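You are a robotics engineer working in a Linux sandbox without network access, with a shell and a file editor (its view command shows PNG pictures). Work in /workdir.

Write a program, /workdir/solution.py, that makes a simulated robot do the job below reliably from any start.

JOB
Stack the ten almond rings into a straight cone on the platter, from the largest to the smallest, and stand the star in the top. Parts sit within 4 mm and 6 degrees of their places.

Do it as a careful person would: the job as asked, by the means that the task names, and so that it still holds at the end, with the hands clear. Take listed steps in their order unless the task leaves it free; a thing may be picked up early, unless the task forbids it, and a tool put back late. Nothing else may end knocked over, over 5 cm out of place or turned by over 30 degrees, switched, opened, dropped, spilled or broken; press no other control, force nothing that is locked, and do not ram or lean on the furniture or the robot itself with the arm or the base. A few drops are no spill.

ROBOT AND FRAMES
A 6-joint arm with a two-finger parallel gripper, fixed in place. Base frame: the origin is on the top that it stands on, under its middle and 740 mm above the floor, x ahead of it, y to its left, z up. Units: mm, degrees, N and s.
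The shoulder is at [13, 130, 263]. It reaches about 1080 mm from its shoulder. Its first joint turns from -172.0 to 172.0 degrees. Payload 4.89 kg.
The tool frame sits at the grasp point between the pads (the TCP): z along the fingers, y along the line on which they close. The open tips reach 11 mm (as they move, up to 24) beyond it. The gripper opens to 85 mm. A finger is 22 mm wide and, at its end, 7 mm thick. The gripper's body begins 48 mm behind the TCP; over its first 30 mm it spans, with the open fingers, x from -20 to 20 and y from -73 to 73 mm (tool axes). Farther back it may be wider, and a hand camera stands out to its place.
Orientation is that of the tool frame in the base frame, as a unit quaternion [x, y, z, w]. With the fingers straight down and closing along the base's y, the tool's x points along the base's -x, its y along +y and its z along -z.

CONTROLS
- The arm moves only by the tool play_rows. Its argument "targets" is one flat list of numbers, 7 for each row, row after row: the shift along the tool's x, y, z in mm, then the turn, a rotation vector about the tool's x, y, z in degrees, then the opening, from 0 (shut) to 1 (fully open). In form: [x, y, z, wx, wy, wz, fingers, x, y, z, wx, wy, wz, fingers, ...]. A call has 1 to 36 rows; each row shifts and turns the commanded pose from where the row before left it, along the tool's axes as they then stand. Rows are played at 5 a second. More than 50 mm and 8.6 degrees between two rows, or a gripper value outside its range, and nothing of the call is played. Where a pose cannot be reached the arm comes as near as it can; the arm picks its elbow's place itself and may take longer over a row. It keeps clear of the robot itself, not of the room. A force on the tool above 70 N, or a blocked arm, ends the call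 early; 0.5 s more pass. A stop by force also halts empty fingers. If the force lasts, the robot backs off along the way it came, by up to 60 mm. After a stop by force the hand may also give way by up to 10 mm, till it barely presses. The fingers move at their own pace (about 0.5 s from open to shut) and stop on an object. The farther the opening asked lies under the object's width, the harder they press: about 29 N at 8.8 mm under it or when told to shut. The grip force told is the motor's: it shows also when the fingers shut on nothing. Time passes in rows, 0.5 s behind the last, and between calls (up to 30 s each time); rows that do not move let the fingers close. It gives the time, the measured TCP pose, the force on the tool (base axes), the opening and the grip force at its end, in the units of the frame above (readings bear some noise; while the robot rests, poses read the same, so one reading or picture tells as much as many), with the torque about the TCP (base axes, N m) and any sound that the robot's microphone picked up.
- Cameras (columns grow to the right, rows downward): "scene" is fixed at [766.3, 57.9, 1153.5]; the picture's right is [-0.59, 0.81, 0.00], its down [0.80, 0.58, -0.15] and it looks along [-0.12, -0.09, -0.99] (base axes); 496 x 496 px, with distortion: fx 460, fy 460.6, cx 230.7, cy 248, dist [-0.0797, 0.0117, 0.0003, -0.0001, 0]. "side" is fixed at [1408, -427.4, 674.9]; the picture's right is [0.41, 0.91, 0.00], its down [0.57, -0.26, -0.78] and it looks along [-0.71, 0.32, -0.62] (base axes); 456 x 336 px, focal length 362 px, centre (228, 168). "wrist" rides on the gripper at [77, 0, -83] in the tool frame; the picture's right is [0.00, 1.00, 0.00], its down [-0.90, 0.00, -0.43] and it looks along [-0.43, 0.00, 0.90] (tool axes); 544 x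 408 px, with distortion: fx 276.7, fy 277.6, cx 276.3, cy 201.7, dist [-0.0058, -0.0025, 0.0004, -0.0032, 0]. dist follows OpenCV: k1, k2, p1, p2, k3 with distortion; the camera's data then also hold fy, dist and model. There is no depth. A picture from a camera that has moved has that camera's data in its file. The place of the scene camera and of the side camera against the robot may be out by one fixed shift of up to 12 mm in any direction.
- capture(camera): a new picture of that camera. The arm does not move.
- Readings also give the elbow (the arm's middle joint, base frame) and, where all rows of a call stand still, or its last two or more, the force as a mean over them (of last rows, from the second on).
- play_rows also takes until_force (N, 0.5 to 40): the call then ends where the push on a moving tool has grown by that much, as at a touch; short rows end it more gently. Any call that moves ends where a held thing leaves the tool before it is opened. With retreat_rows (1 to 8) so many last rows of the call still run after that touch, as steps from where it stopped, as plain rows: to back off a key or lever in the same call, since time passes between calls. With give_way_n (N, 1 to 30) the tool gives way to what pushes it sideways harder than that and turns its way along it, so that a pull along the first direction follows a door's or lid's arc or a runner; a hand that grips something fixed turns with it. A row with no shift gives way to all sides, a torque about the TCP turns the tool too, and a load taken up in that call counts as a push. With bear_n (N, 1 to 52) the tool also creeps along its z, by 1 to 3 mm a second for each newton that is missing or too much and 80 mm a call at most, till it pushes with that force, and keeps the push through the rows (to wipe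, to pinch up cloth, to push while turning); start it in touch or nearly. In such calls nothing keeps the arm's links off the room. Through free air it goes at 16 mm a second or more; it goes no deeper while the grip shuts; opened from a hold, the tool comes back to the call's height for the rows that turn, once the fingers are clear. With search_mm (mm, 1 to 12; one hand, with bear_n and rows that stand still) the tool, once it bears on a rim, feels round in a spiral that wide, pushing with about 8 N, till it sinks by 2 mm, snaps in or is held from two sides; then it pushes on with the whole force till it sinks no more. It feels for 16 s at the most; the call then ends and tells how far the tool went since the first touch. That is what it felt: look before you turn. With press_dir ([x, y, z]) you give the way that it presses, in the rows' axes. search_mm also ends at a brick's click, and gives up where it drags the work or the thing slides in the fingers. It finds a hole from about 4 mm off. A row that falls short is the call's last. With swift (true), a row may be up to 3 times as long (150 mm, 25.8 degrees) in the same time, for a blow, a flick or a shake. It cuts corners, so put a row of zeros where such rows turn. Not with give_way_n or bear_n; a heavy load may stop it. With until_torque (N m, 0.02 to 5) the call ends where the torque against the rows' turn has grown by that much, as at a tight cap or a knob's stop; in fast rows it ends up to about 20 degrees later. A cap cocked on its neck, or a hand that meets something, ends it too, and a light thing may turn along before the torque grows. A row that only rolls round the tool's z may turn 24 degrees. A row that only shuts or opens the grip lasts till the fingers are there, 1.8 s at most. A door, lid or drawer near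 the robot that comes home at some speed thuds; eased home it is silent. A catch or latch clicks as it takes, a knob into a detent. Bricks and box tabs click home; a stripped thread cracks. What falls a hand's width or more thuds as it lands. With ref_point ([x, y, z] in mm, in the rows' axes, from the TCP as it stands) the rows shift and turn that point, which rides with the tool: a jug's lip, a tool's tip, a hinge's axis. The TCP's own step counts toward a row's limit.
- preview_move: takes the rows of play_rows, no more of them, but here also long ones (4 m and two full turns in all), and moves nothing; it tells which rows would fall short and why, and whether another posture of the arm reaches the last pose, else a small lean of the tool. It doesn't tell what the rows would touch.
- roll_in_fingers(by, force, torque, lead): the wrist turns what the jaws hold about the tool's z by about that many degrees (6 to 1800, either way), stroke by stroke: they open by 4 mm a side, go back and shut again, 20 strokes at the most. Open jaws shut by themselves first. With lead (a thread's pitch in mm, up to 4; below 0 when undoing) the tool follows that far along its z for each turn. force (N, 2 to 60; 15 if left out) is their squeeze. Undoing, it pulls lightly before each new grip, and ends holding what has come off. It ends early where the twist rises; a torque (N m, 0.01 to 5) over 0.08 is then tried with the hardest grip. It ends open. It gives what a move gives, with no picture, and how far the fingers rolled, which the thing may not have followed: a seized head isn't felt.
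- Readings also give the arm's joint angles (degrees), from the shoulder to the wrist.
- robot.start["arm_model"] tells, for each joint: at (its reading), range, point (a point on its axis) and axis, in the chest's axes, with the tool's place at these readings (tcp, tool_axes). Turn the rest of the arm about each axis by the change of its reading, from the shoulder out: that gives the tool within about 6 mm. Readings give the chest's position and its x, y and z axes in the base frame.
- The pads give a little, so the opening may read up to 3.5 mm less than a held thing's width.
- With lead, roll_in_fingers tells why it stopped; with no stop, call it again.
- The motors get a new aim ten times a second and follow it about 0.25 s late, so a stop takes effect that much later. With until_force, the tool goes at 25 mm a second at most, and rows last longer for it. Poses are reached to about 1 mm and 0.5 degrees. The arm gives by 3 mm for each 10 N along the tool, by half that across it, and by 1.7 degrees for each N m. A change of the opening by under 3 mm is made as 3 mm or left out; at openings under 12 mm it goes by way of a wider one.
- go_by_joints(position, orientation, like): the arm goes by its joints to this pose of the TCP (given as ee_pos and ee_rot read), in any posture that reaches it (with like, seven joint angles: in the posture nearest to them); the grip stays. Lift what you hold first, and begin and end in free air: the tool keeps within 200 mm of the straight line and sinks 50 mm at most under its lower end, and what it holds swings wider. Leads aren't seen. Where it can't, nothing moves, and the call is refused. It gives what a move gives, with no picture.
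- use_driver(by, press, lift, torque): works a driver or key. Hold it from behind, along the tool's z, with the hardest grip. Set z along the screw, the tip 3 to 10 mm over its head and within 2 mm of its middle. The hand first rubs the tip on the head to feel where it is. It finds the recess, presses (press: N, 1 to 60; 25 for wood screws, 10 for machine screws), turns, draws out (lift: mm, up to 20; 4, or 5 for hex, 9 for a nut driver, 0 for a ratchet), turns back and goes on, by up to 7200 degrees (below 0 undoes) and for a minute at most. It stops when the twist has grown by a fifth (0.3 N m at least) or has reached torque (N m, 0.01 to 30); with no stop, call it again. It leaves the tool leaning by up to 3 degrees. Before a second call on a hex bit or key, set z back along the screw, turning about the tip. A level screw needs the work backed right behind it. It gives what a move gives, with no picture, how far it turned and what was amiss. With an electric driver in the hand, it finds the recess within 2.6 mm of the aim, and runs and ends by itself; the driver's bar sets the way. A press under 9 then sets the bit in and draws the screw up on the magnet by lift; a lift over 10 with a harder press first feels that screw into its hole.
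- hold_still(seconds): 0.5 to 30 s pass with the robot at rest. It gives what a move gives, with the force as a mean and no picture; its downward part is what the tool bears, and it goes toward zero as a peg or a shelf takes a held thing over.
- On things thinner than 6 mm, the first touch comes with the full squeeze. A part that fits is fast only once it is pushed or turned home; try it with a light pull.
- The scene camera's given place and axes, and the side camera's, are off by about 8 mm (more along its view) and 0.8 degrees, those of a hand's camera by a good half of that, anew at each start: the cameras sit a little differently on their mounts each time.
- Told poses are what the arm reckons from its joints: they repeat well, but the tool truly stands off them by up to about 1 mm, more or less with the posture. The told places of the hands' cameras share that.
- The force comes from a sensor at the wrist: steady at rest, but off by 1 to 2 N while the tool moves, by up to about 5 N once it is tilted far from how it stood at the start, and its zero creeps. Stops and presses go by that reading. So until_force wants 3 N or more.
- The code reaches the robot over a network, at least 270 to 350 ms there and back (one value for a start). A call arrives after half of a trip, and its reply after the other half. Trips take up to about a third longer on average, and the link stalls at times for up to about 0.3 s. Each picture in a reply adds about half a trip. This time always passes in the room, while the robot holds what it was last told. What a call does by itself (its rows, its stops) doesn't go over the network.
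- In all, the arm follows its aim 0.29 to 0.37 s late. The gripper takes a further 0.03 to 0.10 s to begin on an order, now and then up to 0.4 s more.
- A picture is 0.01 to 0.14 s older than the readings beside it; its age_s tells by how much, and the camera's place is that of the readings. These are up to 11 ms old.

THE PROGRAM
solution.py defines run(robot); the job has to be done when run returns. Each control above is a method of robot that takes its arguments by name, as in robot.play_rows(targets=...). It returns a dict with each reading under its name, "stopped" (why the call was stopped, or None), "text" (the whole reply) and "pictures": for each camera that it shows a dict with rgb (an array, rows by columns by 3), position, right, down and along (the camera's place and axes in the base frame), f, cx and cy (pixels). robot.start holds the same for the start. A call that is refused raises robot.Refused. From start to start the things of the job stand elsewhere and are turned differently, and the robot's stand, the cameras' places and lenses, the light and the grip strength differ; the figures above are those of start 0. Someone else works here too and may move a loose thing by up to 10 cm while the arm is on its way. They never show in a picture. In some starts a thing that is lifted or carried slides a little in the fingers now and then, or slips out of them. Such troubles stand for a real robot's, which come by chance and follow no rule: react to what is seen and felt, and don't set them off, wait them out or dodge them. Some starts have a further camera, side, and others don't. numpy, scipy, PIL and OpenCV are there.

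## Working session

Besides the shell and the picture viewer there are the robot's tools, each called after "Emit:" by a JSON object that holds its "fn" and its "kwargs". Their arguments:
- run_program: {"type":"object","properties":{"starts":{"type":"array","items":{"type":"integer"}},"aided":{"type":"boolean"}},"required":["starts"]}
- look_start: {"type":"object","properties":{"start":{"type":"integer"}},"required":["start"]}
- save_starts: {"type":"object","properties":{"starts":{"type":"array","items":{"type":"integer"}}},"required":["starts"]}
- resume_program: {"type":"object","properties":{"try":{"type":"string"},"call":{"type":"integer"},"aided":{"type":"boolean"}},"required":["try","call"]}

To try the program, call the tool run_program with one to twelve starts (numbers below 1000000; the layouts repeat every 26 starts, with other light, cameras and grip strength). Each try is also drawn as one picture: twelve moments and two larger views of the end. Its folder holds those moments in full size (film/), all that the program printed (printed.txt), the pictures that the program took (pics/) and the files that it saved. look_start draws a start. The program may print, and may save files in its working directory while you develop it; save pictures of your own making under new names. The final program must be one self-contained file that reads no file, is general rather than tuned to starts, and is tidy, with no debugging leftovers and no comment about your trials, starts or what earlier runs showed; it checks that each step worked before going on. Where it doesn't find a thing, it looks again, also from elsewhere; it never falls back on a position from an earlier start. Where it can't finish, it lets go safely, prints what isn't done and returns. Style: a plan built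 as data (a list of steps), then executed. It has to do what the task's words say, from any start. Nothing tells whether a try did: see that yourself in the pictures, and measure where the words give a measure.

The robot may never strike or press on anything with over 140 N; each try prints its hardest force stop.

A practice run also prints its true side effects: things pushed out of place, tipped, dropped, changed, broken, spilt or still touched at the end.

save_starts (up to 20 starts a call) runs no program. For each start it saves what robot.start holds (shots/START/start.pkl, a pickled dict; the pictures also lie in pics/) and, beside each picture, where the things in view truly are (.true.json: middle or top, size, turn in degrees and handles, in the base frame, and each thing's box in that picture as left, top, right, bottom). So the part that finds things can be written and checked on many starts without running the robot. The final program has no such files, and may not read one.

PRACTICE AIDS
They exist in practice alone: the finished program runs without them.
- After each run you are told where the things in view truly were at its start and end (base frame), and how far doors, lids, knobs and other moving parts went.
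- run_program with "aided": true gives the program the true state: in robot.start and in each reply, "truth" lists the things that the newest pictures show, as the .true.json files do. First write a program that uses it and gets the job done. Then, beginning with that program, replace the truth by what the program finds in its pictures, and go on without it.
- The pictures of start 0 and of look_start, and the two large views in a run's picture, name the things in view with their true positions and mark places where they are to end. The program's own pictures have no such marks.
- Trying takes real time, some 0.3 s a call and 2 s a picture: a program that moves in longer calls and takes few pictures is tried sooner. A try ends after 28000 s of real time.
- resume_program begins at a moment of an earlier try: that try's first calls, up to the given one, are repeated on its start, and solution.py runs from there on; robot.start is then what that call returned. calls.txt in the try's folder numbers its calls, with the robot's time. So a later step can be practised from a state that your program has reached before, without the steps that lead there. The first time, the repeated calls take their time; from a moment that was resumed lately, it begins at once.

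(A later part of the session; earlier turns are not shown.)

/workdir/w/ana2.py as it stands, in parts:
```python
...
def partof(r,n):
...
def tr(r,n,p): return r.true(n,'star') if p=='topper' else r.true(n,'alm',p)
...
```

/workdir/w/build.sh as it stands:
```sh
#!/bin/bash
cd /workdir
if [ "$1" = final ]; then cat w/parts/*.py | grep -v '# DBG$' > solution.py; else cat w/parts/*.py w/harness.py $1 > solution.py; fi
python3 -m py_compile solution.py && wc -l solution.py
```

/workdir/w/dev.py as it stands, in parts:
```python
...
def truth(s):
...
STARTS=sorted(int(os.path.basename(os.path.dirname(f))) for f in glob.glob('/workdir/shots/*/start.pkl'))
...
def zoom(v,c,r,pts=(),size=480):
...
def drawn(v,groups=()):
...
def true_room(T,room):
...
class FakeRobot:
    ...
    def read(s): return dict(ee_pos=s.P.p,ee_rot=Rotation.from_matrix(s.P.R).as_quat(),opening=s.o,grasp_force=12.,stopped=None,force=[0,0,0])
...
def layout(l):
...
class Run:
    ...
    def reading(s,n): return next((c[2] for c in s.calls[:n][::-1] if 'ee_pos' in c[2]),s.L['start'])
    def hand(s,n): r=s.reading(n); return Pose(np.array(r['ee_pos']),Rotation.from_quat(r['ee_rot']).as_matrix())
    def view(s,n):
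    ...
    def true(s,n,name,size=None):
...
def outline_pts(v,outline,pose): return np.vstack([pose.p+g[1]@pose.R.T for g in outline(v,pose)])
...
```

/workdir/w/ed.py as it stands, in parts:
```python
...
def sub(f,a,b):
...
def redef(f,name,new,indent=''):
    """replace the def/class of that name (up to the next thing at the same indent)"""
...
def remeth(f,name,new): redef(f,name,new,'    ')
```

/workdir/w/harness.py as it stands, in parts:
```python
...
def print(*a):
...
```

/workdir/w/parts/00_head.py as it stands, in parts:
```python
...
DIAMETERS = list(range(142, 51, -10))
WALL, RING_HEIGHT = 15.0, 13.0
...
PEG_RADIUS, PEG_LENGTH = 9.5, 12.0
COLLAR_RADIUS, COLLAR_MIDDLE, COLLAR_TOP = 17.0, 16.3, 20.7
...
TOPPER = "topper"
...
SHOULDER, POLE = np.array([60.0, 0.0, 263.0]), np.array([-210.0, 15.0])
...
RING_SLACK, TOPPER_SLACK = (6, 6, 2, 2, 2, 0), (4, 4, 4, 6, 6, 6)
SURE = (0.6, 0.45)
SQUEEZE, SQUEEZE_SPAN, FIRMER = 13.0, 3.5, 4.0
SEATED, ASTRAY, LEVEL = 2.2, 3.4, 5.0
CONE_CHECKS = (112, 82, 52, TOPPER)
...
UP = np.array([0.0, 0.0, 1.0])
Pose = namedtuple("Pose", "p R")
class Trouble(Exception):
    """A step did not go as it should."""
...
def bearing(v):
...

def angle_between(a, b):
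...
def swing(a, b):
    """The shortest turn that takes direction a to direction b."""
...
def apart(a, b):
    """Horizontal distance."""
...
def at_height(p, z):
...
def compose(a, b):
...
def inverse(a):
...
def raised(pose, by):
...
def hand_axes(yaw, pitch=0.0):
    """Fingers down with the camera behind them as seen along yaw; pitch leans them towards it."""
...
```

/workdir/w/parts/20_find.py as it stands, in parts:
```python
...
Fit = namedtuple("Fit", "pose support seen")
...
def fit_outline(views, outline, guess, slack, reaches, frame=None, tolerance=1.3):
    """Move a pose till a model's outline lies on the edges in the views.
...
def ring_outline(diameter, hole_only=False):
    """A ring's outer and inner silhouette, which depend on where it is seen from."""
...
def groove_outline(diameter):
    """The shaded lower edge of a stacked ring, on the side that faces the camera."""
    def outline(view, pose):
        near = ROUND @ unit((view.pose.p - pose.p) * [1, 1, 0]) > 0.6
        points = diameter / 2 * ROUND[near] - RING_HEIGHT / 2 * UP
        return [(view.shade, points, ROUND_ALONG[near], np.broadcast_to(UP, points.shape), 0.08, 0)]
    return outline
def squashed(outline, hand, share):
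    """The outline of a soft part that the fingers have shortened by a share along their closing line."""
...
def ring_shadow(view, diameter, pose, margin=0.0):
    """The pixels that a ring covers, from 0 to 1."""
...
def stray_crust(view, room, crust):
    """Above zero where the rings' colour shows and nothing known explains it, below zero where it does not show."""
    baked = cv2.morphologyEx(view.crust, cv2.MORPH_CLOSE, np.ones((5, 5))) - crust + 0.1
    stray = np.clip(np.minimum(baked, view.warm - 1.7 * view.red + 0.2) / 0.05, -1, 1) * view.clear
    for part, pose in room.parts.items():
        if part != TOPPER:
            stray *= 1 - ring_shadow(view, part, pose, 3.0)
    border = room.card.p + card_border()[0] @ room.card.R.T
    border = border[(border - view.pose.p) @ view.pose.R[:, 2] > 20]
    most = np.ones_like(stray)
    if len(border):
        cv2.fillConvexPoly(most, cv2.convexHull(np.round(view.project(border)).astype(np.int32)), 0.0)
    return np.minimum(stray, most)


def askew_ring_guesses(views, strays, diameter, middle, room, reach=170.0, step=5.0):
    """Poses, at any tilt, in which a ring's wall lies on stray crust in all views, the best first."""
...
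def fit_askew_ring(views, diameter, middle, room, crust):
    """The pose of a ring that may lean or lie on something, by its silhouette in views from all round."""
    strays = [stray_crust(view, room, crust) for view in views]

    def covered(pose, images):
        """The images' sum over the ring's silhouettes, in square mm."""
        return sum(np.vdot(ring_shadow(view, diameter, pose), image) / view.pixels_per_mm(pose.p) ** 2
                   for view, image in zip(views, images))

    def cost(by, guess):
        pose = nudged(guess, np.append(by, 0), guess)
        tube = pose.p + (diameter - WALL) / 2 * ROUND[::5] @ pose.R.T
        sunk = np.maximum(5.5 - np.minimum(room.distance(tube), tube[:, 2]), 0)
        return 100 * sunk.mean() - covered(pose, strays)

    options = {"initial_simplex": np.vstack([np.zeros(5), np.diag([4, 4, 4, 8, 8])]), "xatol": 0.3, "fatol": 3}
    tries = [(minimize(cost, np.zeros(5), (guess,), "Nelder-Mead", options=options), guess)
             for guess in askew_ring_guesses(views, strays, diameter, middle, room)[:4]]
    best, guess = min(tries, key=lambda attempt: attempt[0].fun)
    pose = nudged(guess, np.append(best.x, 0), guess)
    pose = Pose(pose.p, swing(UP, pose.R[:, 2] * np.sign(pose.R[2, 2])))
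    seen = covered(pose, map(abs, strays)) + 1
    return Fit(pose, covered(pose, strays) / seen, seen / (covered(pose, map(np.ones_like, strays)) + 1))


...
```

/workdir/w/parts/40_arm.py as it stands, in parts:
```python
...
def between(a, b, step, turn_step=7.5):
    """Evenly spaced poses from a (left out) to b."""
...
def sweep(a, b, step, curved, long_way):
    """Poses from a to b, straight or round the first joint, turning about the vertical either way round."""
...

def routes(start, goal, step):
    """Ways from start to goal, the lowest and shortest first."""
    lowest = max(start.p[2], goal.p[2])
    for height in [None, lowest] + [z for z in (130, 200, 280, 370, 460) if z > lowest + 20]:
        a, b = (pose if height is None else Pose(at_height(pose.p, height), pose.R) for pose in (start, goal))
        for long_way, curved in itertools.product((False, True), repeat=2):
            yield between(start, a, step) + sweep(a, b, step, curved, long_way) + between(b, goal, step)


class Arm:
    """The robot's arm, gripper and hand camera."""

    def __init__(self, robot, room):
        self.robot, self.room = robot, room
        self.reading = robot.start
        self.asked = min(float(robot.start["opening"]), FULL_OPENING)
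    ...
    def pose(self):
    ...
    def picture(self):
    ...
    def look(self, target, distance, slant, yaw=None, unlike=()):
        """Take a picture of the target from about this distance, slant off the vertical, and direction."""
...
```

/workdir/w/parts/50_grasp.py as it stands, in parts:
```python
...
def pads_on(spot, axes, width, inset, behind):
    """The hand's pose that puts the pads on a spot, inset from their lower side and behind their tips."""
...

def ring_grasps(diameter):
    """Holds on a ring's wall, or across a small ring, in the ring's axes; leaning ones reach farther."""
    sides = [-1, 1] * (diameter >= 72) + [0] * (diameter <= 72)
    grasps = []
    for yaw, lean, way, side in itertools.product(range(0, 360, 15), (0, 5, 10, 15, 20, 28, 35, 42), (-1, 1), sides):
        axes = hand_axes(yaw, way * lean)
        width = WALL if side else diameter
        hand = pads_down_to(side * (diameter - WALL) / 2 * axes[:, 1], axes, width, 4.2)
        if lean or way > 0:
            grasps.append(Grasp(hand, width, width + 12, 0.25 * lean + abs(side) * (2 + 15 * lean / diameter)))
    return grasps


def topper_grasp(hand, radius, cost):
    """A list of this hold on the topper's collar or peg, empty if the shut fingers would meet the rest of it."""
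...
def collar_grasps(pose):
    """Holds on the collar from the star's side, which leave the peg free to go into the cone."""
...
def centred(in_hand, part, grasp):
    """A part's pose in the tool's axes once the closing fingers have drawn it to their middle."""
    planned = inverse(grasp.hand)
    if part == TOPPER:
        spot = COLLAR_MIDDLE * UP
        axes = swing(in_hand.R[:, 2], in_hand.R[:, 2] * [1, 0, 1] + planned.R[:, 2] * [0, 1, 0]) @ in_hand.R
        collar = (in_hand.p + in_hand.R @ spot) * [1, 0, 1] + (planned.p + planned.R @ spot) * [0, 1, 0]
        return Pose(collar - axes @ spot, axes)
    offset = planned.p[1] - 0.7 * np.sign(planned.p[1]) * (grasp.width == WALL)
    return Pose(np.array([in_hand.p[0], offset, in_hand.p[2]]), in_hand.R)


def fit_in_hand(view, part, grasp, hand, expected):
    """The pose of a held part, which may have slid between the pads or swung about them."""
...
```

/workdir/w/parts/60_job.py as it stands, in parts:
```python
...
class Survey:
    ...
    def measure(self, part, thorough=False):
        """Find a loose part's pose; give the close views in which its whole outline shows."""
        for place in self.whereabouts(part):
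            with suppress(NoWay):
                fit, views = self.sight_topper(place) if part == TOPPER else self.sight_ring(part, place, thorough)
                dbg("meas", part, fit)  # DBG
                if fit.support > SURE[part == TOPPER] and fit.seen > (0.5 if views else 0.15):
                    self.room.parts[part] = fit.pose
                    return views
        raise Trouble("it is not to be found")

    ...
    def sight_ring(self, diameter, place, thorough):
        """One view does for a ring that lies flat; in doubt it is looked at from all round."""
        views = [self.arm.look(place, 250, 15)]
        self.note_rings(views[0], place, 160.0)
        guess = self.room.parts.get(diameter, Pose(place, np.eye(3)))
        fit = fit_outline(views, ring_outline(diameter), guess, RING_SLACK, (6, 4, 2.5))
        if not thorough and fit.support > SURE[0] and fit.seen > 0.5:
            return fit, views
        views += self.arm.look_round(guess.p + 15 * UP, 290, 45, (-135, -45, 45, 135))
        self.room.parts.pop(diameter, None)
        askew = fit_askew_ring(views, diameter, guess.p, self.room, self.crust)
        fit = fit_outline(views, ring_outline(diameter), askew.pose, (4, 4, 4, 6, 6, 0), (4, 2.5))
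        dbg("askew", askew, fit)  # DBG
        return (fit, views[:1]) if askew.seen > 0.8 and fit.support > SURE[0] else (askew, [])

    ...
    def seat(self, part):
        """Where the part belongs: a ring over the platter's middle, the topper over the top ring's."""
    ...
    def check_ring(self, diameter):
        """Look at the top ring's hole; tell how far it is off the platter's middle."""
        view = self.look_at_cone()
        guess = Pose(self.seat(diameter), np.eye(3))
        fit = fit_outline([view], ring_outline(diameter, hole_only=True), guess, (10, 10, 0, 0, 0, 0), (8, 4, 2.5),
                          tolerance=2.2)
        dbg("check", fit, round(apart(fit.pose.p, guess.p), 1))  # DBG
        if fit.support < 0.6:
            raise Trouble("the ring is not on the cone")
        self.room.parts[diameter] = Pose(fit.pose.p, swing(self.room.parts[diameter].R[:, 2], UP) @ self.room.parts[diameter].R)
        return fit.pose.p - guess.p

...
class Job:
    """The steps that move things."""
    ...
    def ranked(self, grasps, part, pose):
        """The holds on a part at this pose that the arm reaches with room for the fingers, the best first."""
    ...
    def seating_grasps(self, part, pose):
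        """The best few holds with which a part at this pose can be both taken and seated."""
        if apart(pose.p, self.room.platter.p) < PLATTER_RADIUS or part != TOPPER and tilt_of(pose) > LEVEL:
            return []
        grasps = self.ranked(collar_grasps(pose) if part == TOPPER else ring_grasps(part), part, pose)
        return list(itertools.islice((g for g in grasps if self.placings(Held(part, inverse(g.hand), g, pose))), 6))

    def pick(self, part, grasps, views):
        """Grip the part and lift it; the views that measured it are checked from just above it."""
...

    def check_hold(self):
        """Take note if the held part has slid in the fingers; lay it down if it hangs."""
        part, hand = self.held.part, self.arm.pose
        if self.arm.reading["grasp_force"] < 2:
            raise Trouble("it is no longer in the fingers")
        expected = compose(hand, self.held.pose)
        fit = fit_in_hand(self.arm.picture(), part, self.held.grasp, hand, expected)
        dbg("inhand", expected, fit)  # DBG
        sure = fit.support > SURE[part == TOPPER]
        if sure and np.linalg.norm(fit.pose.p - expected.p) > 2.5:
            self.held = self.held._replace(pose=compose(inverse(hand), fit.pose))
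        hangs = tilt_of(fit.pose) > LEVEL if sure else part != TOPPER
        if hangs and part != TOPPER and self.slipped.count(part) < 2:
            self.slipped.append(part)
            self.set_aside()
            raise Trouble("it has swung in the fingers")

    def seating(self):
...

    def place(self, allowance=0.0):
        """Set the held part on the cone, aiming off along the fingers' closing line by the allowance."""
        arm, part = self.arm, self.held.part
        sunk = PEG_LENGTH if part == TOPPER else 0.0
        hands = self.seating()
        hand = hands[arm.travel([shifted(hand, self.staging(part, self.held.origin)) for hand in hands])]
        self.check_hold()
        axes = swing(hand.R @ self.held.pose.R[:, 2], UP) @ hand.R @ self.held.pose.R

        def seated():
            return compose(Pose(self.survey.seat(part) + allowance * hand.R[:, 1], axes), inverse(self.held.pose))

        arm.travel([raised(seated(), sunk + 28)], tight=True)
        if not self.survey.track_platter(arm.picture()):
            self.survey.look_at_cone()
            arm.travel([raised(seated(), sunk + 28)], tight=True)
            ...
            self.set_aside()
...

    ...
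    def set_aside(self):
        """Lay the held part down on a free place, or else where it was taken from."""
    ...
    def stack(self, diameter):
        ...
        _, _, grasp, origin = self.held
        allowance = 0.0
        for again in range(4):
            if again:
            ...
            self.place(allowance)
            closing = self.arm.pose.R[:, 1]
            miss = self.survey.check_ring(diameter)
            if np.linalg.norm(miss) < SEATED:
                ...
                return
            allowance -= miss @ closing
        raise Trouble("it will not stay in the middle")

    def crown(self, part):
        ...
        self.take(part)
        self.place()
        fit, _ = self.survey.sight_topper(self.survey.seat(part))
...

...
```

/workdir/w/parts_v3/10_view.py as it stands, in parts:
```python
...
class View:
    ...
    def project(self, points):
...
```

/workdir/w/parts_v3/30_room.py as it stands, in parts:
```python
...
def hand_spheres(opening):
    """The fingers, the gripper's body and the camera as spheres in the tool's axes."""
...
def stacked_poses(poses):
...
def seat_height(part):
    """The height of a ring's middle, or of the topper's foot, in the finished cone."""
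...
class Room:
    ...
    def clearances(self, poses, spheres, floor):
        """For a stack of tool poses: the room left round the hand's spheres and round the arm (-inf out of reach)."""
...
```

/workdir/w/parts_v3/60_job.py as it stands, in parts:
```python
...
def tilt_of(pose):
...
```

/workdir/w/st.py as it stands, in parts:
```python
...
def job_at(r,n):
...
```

```bash
cd /workdir/w; python3 - <<'E'
exec(open('/workdir/w/ed.py').read())
redef('40_arm.py','routes','''
def routes(start, goal, step):
    """Ways from start to goal, the lowest and shortest first, and last those drawn in to an easy reach."""
    def drawn_in(pose, most, height):
        radius = apart(pose.p, SHOULDER)
        place = pose.p + (pose.p - SHOULDER) / radius * np.clip(600 - radius, -most, most)
        return Pose(at_height(place, height or pose.p[2]), pose.R)

    lowest = max(start.p[2], goal.p[2])
    heights = [None, lowest] + [z for z in (130, 200, 280, 370, 460) if z > lowest + 20]
    for most, height in itertools.product((0, 150), heights):
        a, b = drawn_in(start, most, height), drawn_in(goal, most, height)
        for long_way, curved in itertools.product((False, True), repeat=2):
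            yield between(start, a, step) + sweep(a, b, step, curved, long_way) + between(b, goal, step)
''')
sub('20_find.py','''        return [(view.shade, points,''','''        image = view.crust if diameter == DIAMETERS[0] else view.shade
        return [(image, points,''')
sub('20_find.py','''    tries = [(minimize(cost, np.zeros(5), (guess,), "Nelder-Mead", options=options), guess)
             for guess in askew_ring_guesses(views, strays, diameter, middle, room)[:4]]
''','''    guesses = askew_ring_guesses(views, strays, diameter, middle, room)[:4]
    guesses.append(Pose(at_height(room.platter.p, seat_height(diameter)), np.eye(3)))
    tries = [(minimize(cost, np.zeros(5), (guess,), "Nelder-Mead", options=options), guess) for guess in guesses]
''')
sub('20_find.py','ring_shadow(view, part, pose, 3.0)','ring_shadow(view, part, pose, 2.5)')
sub('60_job.py','guess.p + 15 * UP, 290, 45,','guess.p + 15 * UP, 280, 55,')
E
python3 t29.py | head -4; cat > t30.py <<'E'
exec(open('st.py').read())
r=Run('69'); job=job_at(r,401); job.room.parts.pop(72)
ns=[n for n in r.pic if 402<n<=412]; V=[r.view(n) for n in ns]
def dbg(*a): print(*[(x.p,round(tilt_of(x))) if isinstance(x,Pose) else x for x in a])
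f=fit_askew_ring(V,72,job.survey.seat(72),job.room,0.52); dbg(*f); print(r.true(401,'alm',72))
for s in ('66','69','70','68'):
    r=Run(s); d=r.dbg('cone')[0]; V=[r.view(n) for n in r.pic if d[0]-6<n<=d[0]]
    f=fit_outline(V,groove_outline(142),Pose(at_height(r.platter.p,14.5),np.eye(3)),(8,8,1.5,0,0,0),(5,4,3,2)); print(f.pose.p-d[2][1][0]-(np.array(r.true(d[0],'alm',142)['centre'])-r.true(d[0],'red')['centre']),f.support)
r=Run('69'); ims=[]
for n in (231,317):
    v=r.view(n); d=[d for d in r.dbg('inhand') if d[0]==n][0]; o=squashed(ring_outline(72),r.hand(n),0.04)
    ims.append(zoom(v,d[2][1][0],70,[(v.project(outline_pts(v,o,Pose(*d[2][k]))),c) for k,c in ((1,(255,0,0)),(2,(0,160,0)))]))
r=Run('66'); n=42; v=r.view(n); d=[d for d in r.dbg('inhand') if d[0]==n][0]; o=squashed(ring_outline(142),r.hand(n),0.058)
ims.append(cv2.resize(drawn(v,[(outline_pts(v,o,Pose(*d[2][2])),(0,160,0))]),(640,480)))
cv2.imwrite('m1.png',np.hstack(ims))
E
python3 t30.py
```

```text
now [ 924.7 -322.3  158.4] -128.7491076744046 [96.07] [[ 85.59 140.32]] [-32.9, 71.6, 0.0, 19.6, 92.6, 74.3, 96.0]
72 1.2 [ 956.25 -280.25   70.66] -45 5 [19.8] [[ 11.6  149.95]] True
72 1.2 [ 956.08 -280.47   70.66] -30 5 [4.5] [[ 11.6  157.18]] True
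72 1.2 [ 955.97 -280.72   70.66] -15 5 [-10.81] [[ 11.6  155.86]] True
(array([650.36, -32.96, 104.27]), 1) 0.6336400978600746 0.05503057907858525
{'name': 'almond ring', 'centre': [651.0, -32.0, 105.0], 'size': [72.0, 72.0, 13.0], 'yaw': 135.0, 'tilt': 0, 'foot_top_z': [99.0, 112.0]}
[-0.1   0.22  8.22] 0.7
[-0.57 -0.96  8.14] 0.65
[-0.56 -1.03  8.4 ] 0.6
[-0.12 -0.16  8.39] 0.6375
```

View /workdir/w/m1.png

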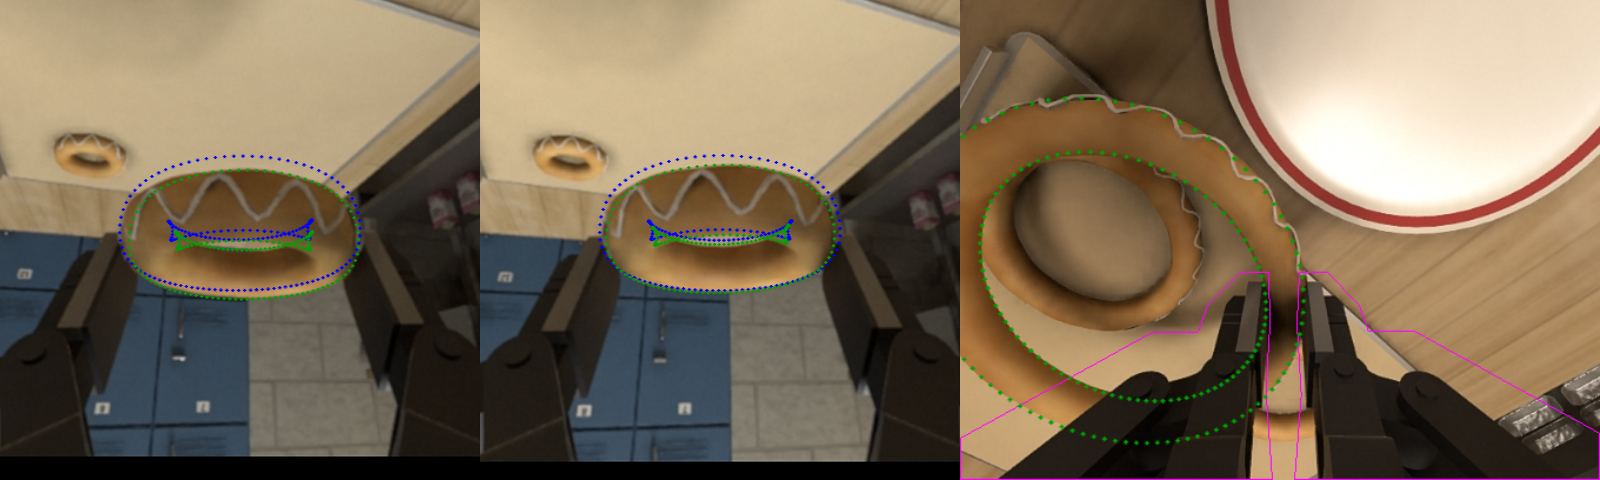

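```bash
cd /workdir/w; cat > t31.py <<'E'
__name__='x'
exec(open('ana2.py').read())
rows={}
for d in sorted(sum([glob.glob('/workdir/runs/%s_start*'%a) for a in sys.argv[1:]],[])):
    r=Run(d)
    for x in r.dbg('inhand'):
        p=partof(r,x[0]); g=[y for y in r.dbg('grasp') if y[0]<x[0]][-1][1].split()
        if p=='topper' or int(g[-2])>22: continue
        t=np.array(tr(r,x[0],p)['centre'])+0.3*UP; E=Pose(*x[2][1]); F=Pose(*x[2][2]); H=r.hand(x[0]); y=H.R[:,1]*(np.sign((E.p-H.p)@H.R[:,1]) if g[-1]=='15.0' else 1); A=np.column_stack([np.cross(H.R[:,1],-UP),y,UP])
        ck=[c for c in r.dbg('check') if c[0]>x[0]]; dn=[c for c in r.dbg('down') if c[0]>x[0]]
        if not ck or ck[0][0]>x[0]+14: continue
        m=np.array(tr(r,ck[0][0],p)['centre'])-r.true(ck[0][0],'red')['centre']
        rows.setdefault((g[-1]=='15.0',p>=112 if g[-1]=='15.0' else p),[]).append(np.r_[(E.p-t)@A,(F.p-t)@A,(F.p-E.p)@A,(m@A)[:2]])
for k,v in rows.items(): print(k,len(v),'\n  mean',np.mean(v,0),'\n  std ',np.std(v,0))
E
python3 t31.py 017
```

```text
(True, True) 24 
  mean [ 0.37 -0.01  0.24  0.52 -0.28  0.58  0.14 -0.27  0.34 -0.2  -0.07] 
  std  [0.64 0.42 0.88 0.64 0.55 0.83 0.69 0.35 0.79 0.91 0.73]
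(True, False) 19 
  mean [ 0.16  0.68  0.2   1.05 -0.14  1.01  0.89 -0.82  0.81 -0.04 -0.87] 
  std  [0.69 0.45 0.53 0.42 0.23 0.55 0.47 0.36 0.71 0.82 0.83]
(False, 72) 4 
  mean [ 0.35  0.07  0.44 -0.1   0.11 -1.16 -0.45  0.04 -1.6   0.55  0.05] 
  std  [0.62 0.55 0.61 0.97 0.29 1.04 0.61 0.34 1.04 0.56 0.51]
(False, 62) 4 
  mean [ 0.08  0.16  0.01 -0.04  0.05 -0.79 -0.12 -0.11 -0.79 -0.42  0.05] 
  std  [0.38 0.23 0.35 0.52 0.21 0.56 0.39 0.17 0.58 0.43 0.66]
(False, 52) 4 
  mean [ 0.33  0.04 -0.86  0.64 -0.18 -0.45  0.31 -0.22  0.4   0.29 -0.2 ] 
  std  [1.27 0.2  1.13 0.85 0.38 1.37 1.03 0.28 1.38 1.15 0.97]
```

```bash
cd /workdir/w; python3 - <<'E'
exec(open('/workdir/w/ed.py').read())
sub('50_grasp.py','planned.p[1] - 0.7 * np.sign(planned.p[1]) * (grasp.width == WALL)','planned.p[1] - 110 / part * np.sign(planned.p[1]) * (grasp.width == WALL)')
sub('50_grasp.py','def ring_grasps(diameter):','def ring_grasps(diameter, leans):')
sub('50_grasp.py','range(0, 360, 15), (0, 5, 10, 15, 20, 28, 35, 42), (-1, 1), sides','range(0, 360, 15), leans, (-1, 1), sides')
sub('00_head.py','SURE = (0.6, 0.45)\n','SURE = (0.6, 0.45)\nSEATING_LEANS, MOVING_LEANS = (0, 5, 10, 15, 20), (0, 7, 14, 21, 28, 35, 42, 50)\n')
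sub('60_job.py','else ring_grasps(part), part, pose)','else ring_grasps(part, SEATING_LEANS), part, pose)')
sub('60_job.py','''else ring_grasps(part)
''','''else ring_grasps(part, MOVING_LEANS)
''')
remeth('60_job.py','check_hold','''
    def check_hold(self):
        """Take note if the held part has slid in the fingers; lay a ring down if it hangs from them."""
        part, hand = self.held.part, self.arm.pose
        if self.arm.reading["grasp_force"] < 2:
            raise Trouble("it is no longer in the fingers")
        expected = compose(hand, self.held.pose)
        fit = fit_in_hand(self.arm.picture(), part, self.held.grasp, hand, expected)
        dbg("inhand", expected, fit)  # DBG
        sure = fit.support > 0.5
        if sure and np.linalg.norm((fit.pose.p - expected.p) * [1, 1, 0.6]) > 2.2:
            self.held = self.held._replace(pose=compose(inverse(hand), fit.pose))
        if part != TOPPER and (tilt_of(fit.pose) > LEVEL or not sure) and self.slipped.count(part) < 2:
            self.slipped.append(part)
            self.set_aside()
            raise Trouble("it has swung in the fingers")
''')
sub('60_job.py','''    def place(self, allowance=0.0):
        """Set the held part on the cone, aiming off along the fingers' closing line by the allowance."""''','''    def place(self, allowance):
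        """Set the held part on the cone, aiming off by the allowance, which is given in the hand's axes."""''')
sub('60_job.py','self.survey.seat(part) + allowance * hand.R[:, 1], axes)','self.survey.seat(part) + hand.R @ allowance * [1, 1, 0], axes)')
sub('60_job.py','        allowance = 0.0\n','        allowance = np.zeros(3)\n')
sub('60_job.py','''            closing = self.arm.pose.R[:, 1]
            miss''','''            axes = self.arm.pose.R
            miss''')
sub('60_job.py','allowance -= miss @ closing','allowance -= miss @ axes * [0.5, 0.8, 0.5]')
sub('60_job.py','self.place()','self.place(np.zeros(3))')
sub('60_job.py','''        views = [self.arm.look(place, 250, 15)]
''','''        if apart(place, self.room.platter.p) < 50:
            with suppress(Trouble):
                if np.linalg.norm(self.check_ring(diameter)) < 8:
                    return Fit(self.room.parts[diameter], 1.0, 1.0), []
        views = [self.arm.look(place, 250, 15)]
''')
sub('60_job.py','''        self.room.parts[diameter] = Pose(fit.pose.p, swing(self.room.parts[diameter].R[:, 2], UP) @ self.room.parts[diameter].R)
''','''        axes = self.room.parts.get(diameter, guess).R
        self.room.parts[diameter] = Pose(fit.pose.p, swing(axes[:, 2], UP) @ axes)
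''')
sub('60_job.py','fit.seen > (0.5 if views else 0.15)','fit.seen > (0.5 if views else 0.1)')
E
cat > t32.py <<'E'
exec(open('dev.py').read())
T=layout(12); print(pick(T,'star'),pick(T,'lea'),pick(T,'red')['centre'])
for s in (12,38):
    if s in STARTS: print([ (t['centre'],t['yaw'],t['tilt']) for t in truth(s) if t['name'].startswith(('star','lea'))])
r=Run('64'); print(r.d); print([d[1] for d in r.L['dbg']][-6:]); print(r.true(len(r.calls),'star'),r.true(len(r.calls),'lea'))
P=pickle.load(open('starposes.pkl','rb')); print(type(P), P.keys() if isinstance(P,dict) else len(P))
E
python3 t32.py; OMP_NUM_THREADS=1 python3 ksim.py 1 5 17
```

```text
{'name': 'star topper', 'centre': [1105.0, 190.0, 19.0], 'size': [42.0, 34.0, 66.0], 'yaw': 155.0, 'tilt': 83, 'foot_top_z': [-8.0, 46.0]} {'name': 'leaflet', 'centre': [500, 267, 133], 'yaw': 41, 'size': [420]} [599.0, -3.0, 7.0]
[([1105.0, 190.0, 19.0], 155.0, 83)]Traceback (most recent call last):
  File "/workdir/w/t32.py", line 5, in <module>
    r=Run('64'); print(r.d); print([d[1] for d in r.L['dbg']][-6:]); print(r.true(len(r.calls),'star'),r.true(len(r.calls),'lea'))
  File "<string>", line 87, in __init__
KeyError: 'calls'
multiprocessing.pool.RemoteTraceback: 
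"""
Traceback (most recent call last):
  File "/workdir/w/ksim.py", line 31, in ksim
    tr(job.place)
    ~~^^^^^^^^^^^
  File "/workdir/w/ksim.py", line 14, in tr
    try: return f(*a) or True
                ~^^^^
TypeError: Job.place() missing 1 required positional argument: 'allowance'
"""

The above exception was the direct cause of the following exception:

Traceback (most recent call last):
  File "/workdir/w/ksim.py", line 38, in <module>
    with Pool(6) as p: print('\n'.join(p.map(ksim,list(map(int,sys.argv[1:]) if sys.argv[1:] else range(26)))))
                                       ~~~~~^^^^^^^^^^^^^^^^^^^^^^^^^^^^^^^^^^^^^^^^^^^^^^^^^^^^^^^^^^^^^^^^^
TypeError: Job.place() missing 1 required positional argument: 'allowance'
```

```bash
cd /workdir/w; sed -i 's/tr(job.place)/tr(job.place,np.zeros(3))/' ksim.py; python3 - <<'E'
exec(open('/workdir/w/ed.py').read())
redef('50_grasp.py','fetching_grasps','''
def fetching_grasps(pose):
    """Holds from above on a lying topper's collar or peg, good for moving it but not for seating it."""
    grasps = []
    spots = ((COLLAR_MIDDLE, COLLAR_RADIUS, 0), (PEG_LENGTH / 3, PEG_RADIUS, 5), (1.0, PEG_RADIUS, 9))
    pads = ((5, 4.0, 0), (9, 2.5, 2), (12, 2.2, 3))
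    for (height, radius, cost), (inset, behind, more), yaw, lean in itertools.product(
            spots, pads, (-5, 0, 5, 175, 180, 185), range(-60, 61, 3)):
        axes = hand_axes(bearing(pose.R[:, 2]) + yaw, lean)
        hand = compose(inverse(pose), pads_on(pose.p + height * pose.R[:, 2], axes, 2 * radius, inset, behind))
        grasps += topper_grasp(hand, radius, cost + more + abs(lean) / 10 + 2 * bool(yaw % 180))
    return grasps
''')
E
cat > t32.py <<'E'
exec(open('dev.py').read())
T=layout(12); job=Job(FakeRobot()); true_room(T,job.room); P=job.room.parts[TOPPER]
for D in DIAMETERS: job.room.parts[D]=Pose(job.survey.seat(D),np.eye(3))
t=time.time(); G=job.ranked(collar_grasps(P)+fetching_grasps(P),TOPPER,P); print(len(G),time.time()-t)
for g in G[:10]:
    h=compose(P,g.hand); print(g.width,round(g.cost,1),h.p,round(bearing(h.R[:,2])),round(angle_between(h.R[:,2],-UP)),round(h.R[2,0],1),np.array(job.room.clearances(stacked_poses([h,raised(h,30),raised(h,72)]),hand_spheres(g.opening),0.)).ravel())
E
python3 t32.py; OMP_NUM_THREADS=1 python3 ksim.py 1 5 17 12
```

```text
20 1.679260492324829
19.0 17.4 [1069.64  154.64   27.12] 45 54 0.8 [ 5.02 18.86 49.25  9.31 14.04 20.35]
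19.0 17.1 [1070.1   155.1    28.06] 45 51 0.8 [ 4.89 19.21 49.74  8.98 13.57 19.95]
19.0 17.7 [1069.21  154.21   26.15] 45 57 0.8 [ 4.69 18.29 48.79  9.08 13.94 20.32]
19.0 16.8 [1070.6   155.6    28.96] 45 48 0.7 [ 4.58 19.25 50.24  8.08 12.53 18.97]
19.0 16.5 [1071.13  156.13   29.82] 45 45 -0.7 [ 4.28 19.29 50.77  6.58 10.89 17.24]
19.0 17.0 [1070.07  155.07   27.59] 45 60 0.9 [ 5.41 17.28 50.11  7.07 12.84 19.45]
19.0 18.0 [1068.82  153.82   25.15] 45 60 0.9 [ 4.39 17.73 48.35  7.62 13.26 19.9 ]
19.0 16.5 [1071.13  156.13   29.82] 45 45 0.7 [ 4.28 19.29 50.77  6.58 10.89 17.24]
19.0 19.4 [1068.57  155.81   27.12] 40 54 0.8 [ 3.65 17.64 48.88  8.7  13.3  20.38]
19.0 19.7 [1068.1   155.43   26.15] 40 57 0.8 [ 3.99 17.07 48.42  8.41 13.12 19.79]
1 (115/64 -39/64 -115/64) fetch [615. 184.   3.] 52a/5 (69/30 0/29 -69/30) toppera/60 (114/64 -39/64 -114/64) rows 1239 17s
5 132/20 (115/64 -39/64 -115/64) fetch [ 725. -371.    3.] !pick:there is no way to grip it (70/29 0/30 -70/29) (-114/64 -39/65 115/64) rows 1178 16s
17 (115/64 -39/64 -115/65) fetch [599. 191.   3.] (69/30 0/30 -70/29) (114/64 -39/64 -114/65) rows 1217 16s
12 (-114/64 39/64 115/64) (-29/45 0/59 30/59) fetch [ 336. -230.   12.] toppera/50 (-114/64 -20/64 115/64) rows 1263 18s
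```

```bash
cd /workdir/w; ./build.sh
```

```text
1556 solution.py
```

Emit:
{"fn": "run_program", "kwargs": {"starts": [90,94,95,83,71,73], "aided": true}}

```text
start 90: the program ran to its end; ended at 171 s after 73 calls; force stops 0; side effects: none; picture: runs/018_start90/film.png
truly, at the start (base frame, mm): red rimmed platter middle [599.0, -3.0, 7.0], turned 45.0 degrees; almond ring middle [336.0, -230.0, 10.0], turned 45.0 degrees; almond ring middle [845.0, 266.0, 10.0], turned 78.0 degrees; almond ring middle [834.0, 45.0, 10.0], turned 115.0 degrees; almond ring middle [440.0, -112.0, 10.0], turned 156.0 degrees; almond ring middle [723.0, 167.0, 10.0], turned -171.0 degrees; almond ring middle [548.0, -193.0, 10.0], turned -47.0 degrees; almond ring middle [925.0, 146.0, 10.0], turned -97.0 degrees; almond ring middle [412.0, -431.0, 10.0], turned 53.0 degrees; almond ring middle [336.0, -230.0, 10.0], turned -19.0 degrees; almond ring middle [845.0, 266.0, 10.0], turned 14.0 degrees; star topper middle [1105.0, 190.0, 19.0], turned 155.0 degrees; leaflet middle [500.0, 267.0, 133.0], turned 41.0 degrees; sweet bun middle [95.0, 459.0, 286.0]; chocolate cookie middle [90.0, 435.0, 119.0], turned 39.0 degrees; cherry cookie middle [149.0, 503.0, 119.0], turned 57.0 degrees
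truly, at the end (base frame, mm): red rimmed platter middle [599.0, -3.0, 7.0], turned 45.0 degrees; almond ring middle [336.0, -230.0, 10.0], turned 45.0 degrees; almond ring middle [845.0, 266.0, 10.0], turned 78.0 degrees; almond ring middle [834.0, 45.0, 10.0], turned 115.0 degrees; almond ring middle [440.0, -112.0, 10.0], turned 156.0 degrees; almond ring middle [723.0, 167.0, 10.0], turned -171.0 degrees; almond ring middle [548.0, -193.0, 10.0], turned -47.0 degrees; almond ring middle [925.0, 146.0, 10.0], turned -97.0 degrees; almond ring middle [412.0, -431.0, 10.0], turned 53.0 degrees; almond ring middle [336.0, -230.0, 10.0], turned -19.0 degrees; almond ring middle [845.0, 266.0, 10.0], turned 14.0 degrees; star topper middle [1105.0, 190.0, 19.0], turned 155.0 degrees
9 find the platter: the platter is not to be seen
18 find the platter: the platter is not to be seen
27 find the platter: the platter is not to be seen
36 find the platter: the platter is not to be seen
45 find the platter: the platter is not to be seen
54 find the platter: the platter is not to be seen
63 find the platter: the platter is not to be seen
72 find the platter: the platter is not to be seen
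73 Not done: find the platter; find the card; calibrate the hand camera; find the loose parts; stack the 142 mm ring; stack the 132 mm ring; stack the 122 mm ring; stack the 112 mm ring; check that the cone is straight; stack the 102 mm ring; stack the 92 mm ring; stack the 82 mm ring; check that the cone is straight; stack the 72 mm ring; stack the 62 mm ring; stack the 52 mm ring; check that the cone is straight; stand the star in the top; check that the cone is straight; take the hand clear

start 94: the program ran to its end; ended at 571 s after 288 calls; force stops 0; side effects: none; picture: runs/018_start94/film.png
truly, at the start (base frame, mm): red rimmed platter middle [561.0, -123.0, 7.0], turned 136.0 degrees; almond ring middle [760.0, -407.0, 10.0], turned 135.0 degrees; almond ring middle [268.0, 98.0, 10.0], turned 168.0 degrees; almond ring middle [488.0, 87.0, 10.0], turned -155.0 degrees; almond ring middle [642.0, -303.0, 10.0], turned -114.0 degrees; almond ring middle [366.0, -25.0, 10.0], turned -81.0 degrees; almond ring middle [810.0, -144.0, 10.0], turned 101.0 degrees; almond ring middle [387.0, 178.0, 10.0], turned -7.0 degrees; almond ring middle [957.0, -281.0, 10.0], turned 17.0 degrees; almond ring middle [760.0, -407.0, 10.0], turned 71.0 degrees; almond ring middle [268.0, 98.0, 10.0], turned 104.0 degrees; star topper middle [334.0, 277.0, 33.0], turned 72.0 degrees; lined cookie sheet middle [371.0, 92.0, 7.0], turned 131.0 degrees
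truly, at the end (base frame, mm): red rimmed platter middle [561.0, -123.0, 7.0], turned 136.0 degrees; almond ring middle [562.0, -124.0, 14.0], turned 150.0 degrees; almond ring middle [563.0, -122.0, 27.0], turned 92.0 degrees; almond ring middle [561.0, -123.0, 40.0], turned 160.0 degrees; almond ring middle [561.0, -124.0, 53.0], turned -99.0 degrees; almond ring middle [560.0, -122.0, 66.0], turned -80.0 degrees; almond ring middle [561.0, -124.0, 79.0], turned 87.0 degrees; almond ring middle [561.0, -124.0, 92.0], turned -52.0 degrees; almond ring middle [561.0, -124.0, 105.0], turned 21.0 degrees; almond ring middle [561.0, -123.0, 118.0], turned 86.0 degrees; almond ring middle [561.0, -123.0, 131.0], turned 149.0 degrees; star topper middle [561.0, -123.0, 159.0], turned 30.0 degrees; leaflet middle [361.0, -341.0, 133.0], turned 141.0 degrees
288 The cone is stacked and the star stands in its top.

start 95: the program ran to its end; ended at 640 s after 338 calls; force stops 0; side effects: none; picture: runs/018_start95/film.png
truly, at the start (base frame, mm): red rimmed platter middle [647.0, -32.0, 7.0], turned 135.0 degrees; almond ring middle [872.0, -294.0, 10.0], turned 132.0 degrees; almond ring middle [379.0, 212.0, 10.0], turned 165.0 degrees; almond ring middle [599.0, 191.0, 10.0], turned -158.0 degrees; almond ring middle [785.0, -153.0, 10.0], turned 144.0 degrees; almond ring middle [472.0, 85.0, 10.0], turned -84.0 degrees; almond ring middle [936.0, -78.0, 10.0], turned 116.0 degrees; almond ring middle [502.0, 287.0, 10.0], turned -10.0 degrees; almond ring middle [1070.0, -208.0, 10.0], turned 152.0 degrees; almond ring middle [872.0, -294.0, 10.0], turned 68.0 degrees; almond ring middle [379.0, 212.0, 10.0], turned 101.0 degrees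; star topper middle [514.0, 402.0, 37.0], turned -18.0 degrees; lined cookie sheet middle [483.0, 202.0, 7.0], turned 128.0 degrees; leaflet middle [416.0, -174.0, 133.0], turned 138.0 degrees
truly, at the end (base frame, mm): red rimmed platter middle [647.0, -32.0, 7.0], turned 135.0 degrees; almond ring middle [647.0, -31.0, 14.0], turned 147.0 degrees; almond ring middle [648.0, -32.0, 27.0], turned -165.0 degrees; almond ring middle [649.0, -32.0, 40.0], turned 173.0 degrees; almond ring middle [647.0, -32.0, 53.0], turned 143.0 degrees; almond ring middle [648.0, -31.0, 66.0], turned -115.0 degrees; almond ring middle [648.0, -32.0, 79.0], turned 131.0 degrees; almond ring middle [647.0, -32.0, 92.0], turned -38.0 degrees; almond ring middle [648.0, -32.0, 105.0], turned 165.0 degrees; almond ring middle [648.0, -32.0, 118.0], turned 83.0 degrees; almond ring middle [647.0, -32.0, 131.0], turned 131.0 degrees; star topper middle [647.0, -32.0, 159.0], turned -60.0 degrees; leaflet middle [416.0, -174.0, 133.0], turned 138.0 degrees; lined cookie sheet middle [483.0, 202.0, 7.0], turned 128.0 degrees
168 stack the 82 mm ring: it has been moved
338 The cone is stacked and the star stands in its top.

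start 83: the program ran to its end; ended at 601 s after 306 calls; force stops 0; side effects: none; picture: runs/018_start83/film.png
truly, at the start (base frame, mm): red rimmed platter middle [506.0, -103.0, 7.0], turned 135.0 degrees; almond ring middle [725.0, -371.0, 10.0], turned 135.0 degrees; almond ring middle [227.0, 104.0, 10.0], turned 175.0 degrees; almond ring middle [447.0, 120.0, 10.0], turned -148.0 degrees; almond ring middle [607.0, -267.0, 10.0], turned -114.0 degrees; almond ring middle [340.0, -6.0, 10.0], turned -74.0 degrees; almond ring middle [769.0, -87.0, 10.0], turned -61.0 degrees; almond ring middle [336.0, 198.0, 10.0], turned 0.0 degrees; almond ring middle [909.0, -242.0, 10.0], turned -155.0 degrees; almond ring middle [725.0, -371.0, 10.0], turned 71.0 degrees; almond ring middle [227.0, 104.0, 10.0], turned 111.0 degrees; star topper middle [422.0, 278.0, 33.0], turned 115.0 degrees; lined cookie sheet middle [331.0, 111.0, 7.0], turned 138.0 degrees
truly, at the end (base frame, mm): red rimmed platter middle [506.0, -103.0, 7.0], turned 135.0 degrees; almond ring middle [507.0, -102.0, 14.0], turned 151.0 degrees; almond ring middle [506.0, -103.0, 27.0], turned -143.0 degrees; almond ring middle [505.0, -103.0, 40.0], turned -164.0 degrees; almond ring middle [505.0, -102.0, 53.0], turned -114.0 degrees; almond ring middle [505.0, -104.0, 66.0], turned -135.0 degrees; almond ring middle [506.0, -102.0, 79.0], turned -32.0 degrees; almond ring middle [506.0, -102.0, 92.0], turned -77.0 degrees; almond ring middle [507.0, -102.0, 105.0], turned -171.0 degrees; almond ring middle [507.0, -102.0, 118.0], turned 40.0 degrees; almond ring middle [505.0, -103.0, 131.0], turned 111.0 degrees; star topper middle [505.0, -102.0, 159.0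], turned 60.0 degrees; leaflet middle [318.0, -292.0, 133.0], turned 134.0 degrees; lined cookie sheet middle [331.0, 111.0, 7.0], turned 138.0 degrees
306 The cone is stacked and the star stands in its top.

start 71: the program ran to its end; ended at 656 s after 338 calls; force stops 0; side effects: none; picture: runs/018_start71/film.png
truly, at the start (base frame, mm): red rimmed platter middle [597.0, -85.0, 7.0], turned 37.0 degrees; almond ring middle [795.0, -371.0, 10.0], turned 135.0 degrees; almond ring middle [298.0, 133.0, 10.0], turned 172.0 degrees; almond ring middle [518.0, 137.0, 10.0], turned -151.0 degrees; almond ring middle [699.0, -240.0, 10.0], turned 135.0 degrees; almond ring middle [404.0, 18.0, 10.0], turned -77.0 degrees; almond ring middle [835.0, -151.0, 10.0], turned 113.0 degrees; almond ring middle [411.0, 222.0, 10.0], turned -3.0 degrees; almond ring middle [943.0, -291.0, 10.0], turned -101.0 degrees; almond ring middle [795.0, -371.0, 10.0], turned 71.0 degrees; almond ring middle [298.0, 133.0, 10.0], turned 108.0 degrees; star topper middle [337.0, 277.0, 37.0], turned 109.0 degrees; leaflet middle [437.0, -304.0, 133.0], turned 136.0 degrees; lined cookie sheet middle [799.0, -269.0, 7.0], turned 135.0 degrees
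truly, at the end (base frame, mm): red rimmed platter middle [597.0, -85.0, 7.0], turned 37.0 degrees; almond ring middle [598.0, -86.0, 14.0], turned 151.0 degrees; almond ring middle [597.0, -85.0, 27.0], turned 157.0 degrees; almond ring middle [597.0, -85.0, 40.0], turned 178.0 degrees; almond ring middle [598.0, -86.0, 53.0], turned 150.0 degrees; almond ring middle [597.0, -85.0, 66.0], turned -92.0 degrees; almond ring middle [597.0, -85.0, 79.0], turned 99.0 degrees; almond ring middle [597.0, -86.0, 92.0], turned -32.0 degrees; almond ring middle [597.0, -87.0, 105.0], turned -82.0 degrees; almond ring middle [598.0, -85.0, 118.0], turned 87.0 degrees; almond ring middle [598.0, -85.0, 131.0], turned 150.0 degrees; star topper middle [599.0, -85.0, 159.0], turned 53.0 degrees; leaflet middle [437.0, -304.0, 133.0], turned 136.0 degrees
65 stack the 132 mm ring: stopped in row 5: the held thing left the tool; the commanded pose is now the measured one
338 The cone is stacked and the star stands in its top.

start 73: the program ran to its end; ended at 668 s after 331 calls; force stops 0; side effects: none; picture: runs/018_start73/film.png
truly, at the start (base frame, mm): red rimmed platter middle [576.0, -32.0, 7.0], turned 135.0 degrees; almond ring middle [795.0, -297.0, 10.0], turned 135.0 degrees; almond ring middle [306.0, 189.0, 10.0], turned 172.0 degrees; almond ring middle [527.0, 194.0, 10.0], turned -151.0 degrees; almond ring middle [677.0, -193.0, 10.0], turned -114.0 degrees; almond ring middle [431.0, 50.0, 10.0], turned 41.0 degrees; almond ring middle [883.0, -55.0, 10.0], turned -49.0 degrees; almond ring middle [419.0, 278.0, 10.0], turned -3.0 degrees; almond ring middle [996.0, -176.0, 10.0], turned 27.0 degrees; almond ring middle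 [795.0, -297.0, 10.0], turned 71.0 degrees; almond ring middle [306.0, 189.0, 10.0], turned 108.0 degrees; star topper middle [328.0, 431.0, 13.0], turned 47.0 degrees; lined cookie sheet middle [410.0, 191.0, 7.0], turned 135.0 degrees; leaflet middle [431.0, -219.0, 133.0], turned 134.0 degrees
truly, at the end (base frame, mm): red rimmed platter middle [576.0, -32.0, 7.0], turned 135.0 degrees; almond ring middle [576.0, -32.0, 14.0], turned 151.0 degrees; almond ring middle [577.0, -32.0, 27.0], turned 140.0 degrees; almond ring middle [576.0, -32.0, 40.0], turned 164.0 degrees; almond ring middle [577.0, -32.0, 53.0], turned -100.0 degrees; almond ring middle [576.0, -31.0, 66.0], turned 25.0 degrees; almond ring middle [576.0, -31.0, 79.0], turned -50.0 degrees; almond ring middle [575.0, -31.0, 92.0], turned 11.0 degrees; almond ring middle [576.0, -33.0, 105.0], turned 27.0 degrees; almond ring middle [576.0, -33.0, 118.0], turned 87.0 degrees; almond ring middle [575.0, -32.0, 131.0], turned 17.0 degrees; star topper middle [575.0, -31.0, 159.0], turned 119.0 degrees; leaflet middle [431.0, -219.0, 133.0], turned 134.0 degrees; lined cookie sheet middle [410.0, 191.0, 7.0], turned 135.0 degrees
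61 stack the 132 mm ring: stopped in row 5: the held thing left the tool; the commanded pose is now the measured one
331 The cone is stacked and the star stands in its top.
```

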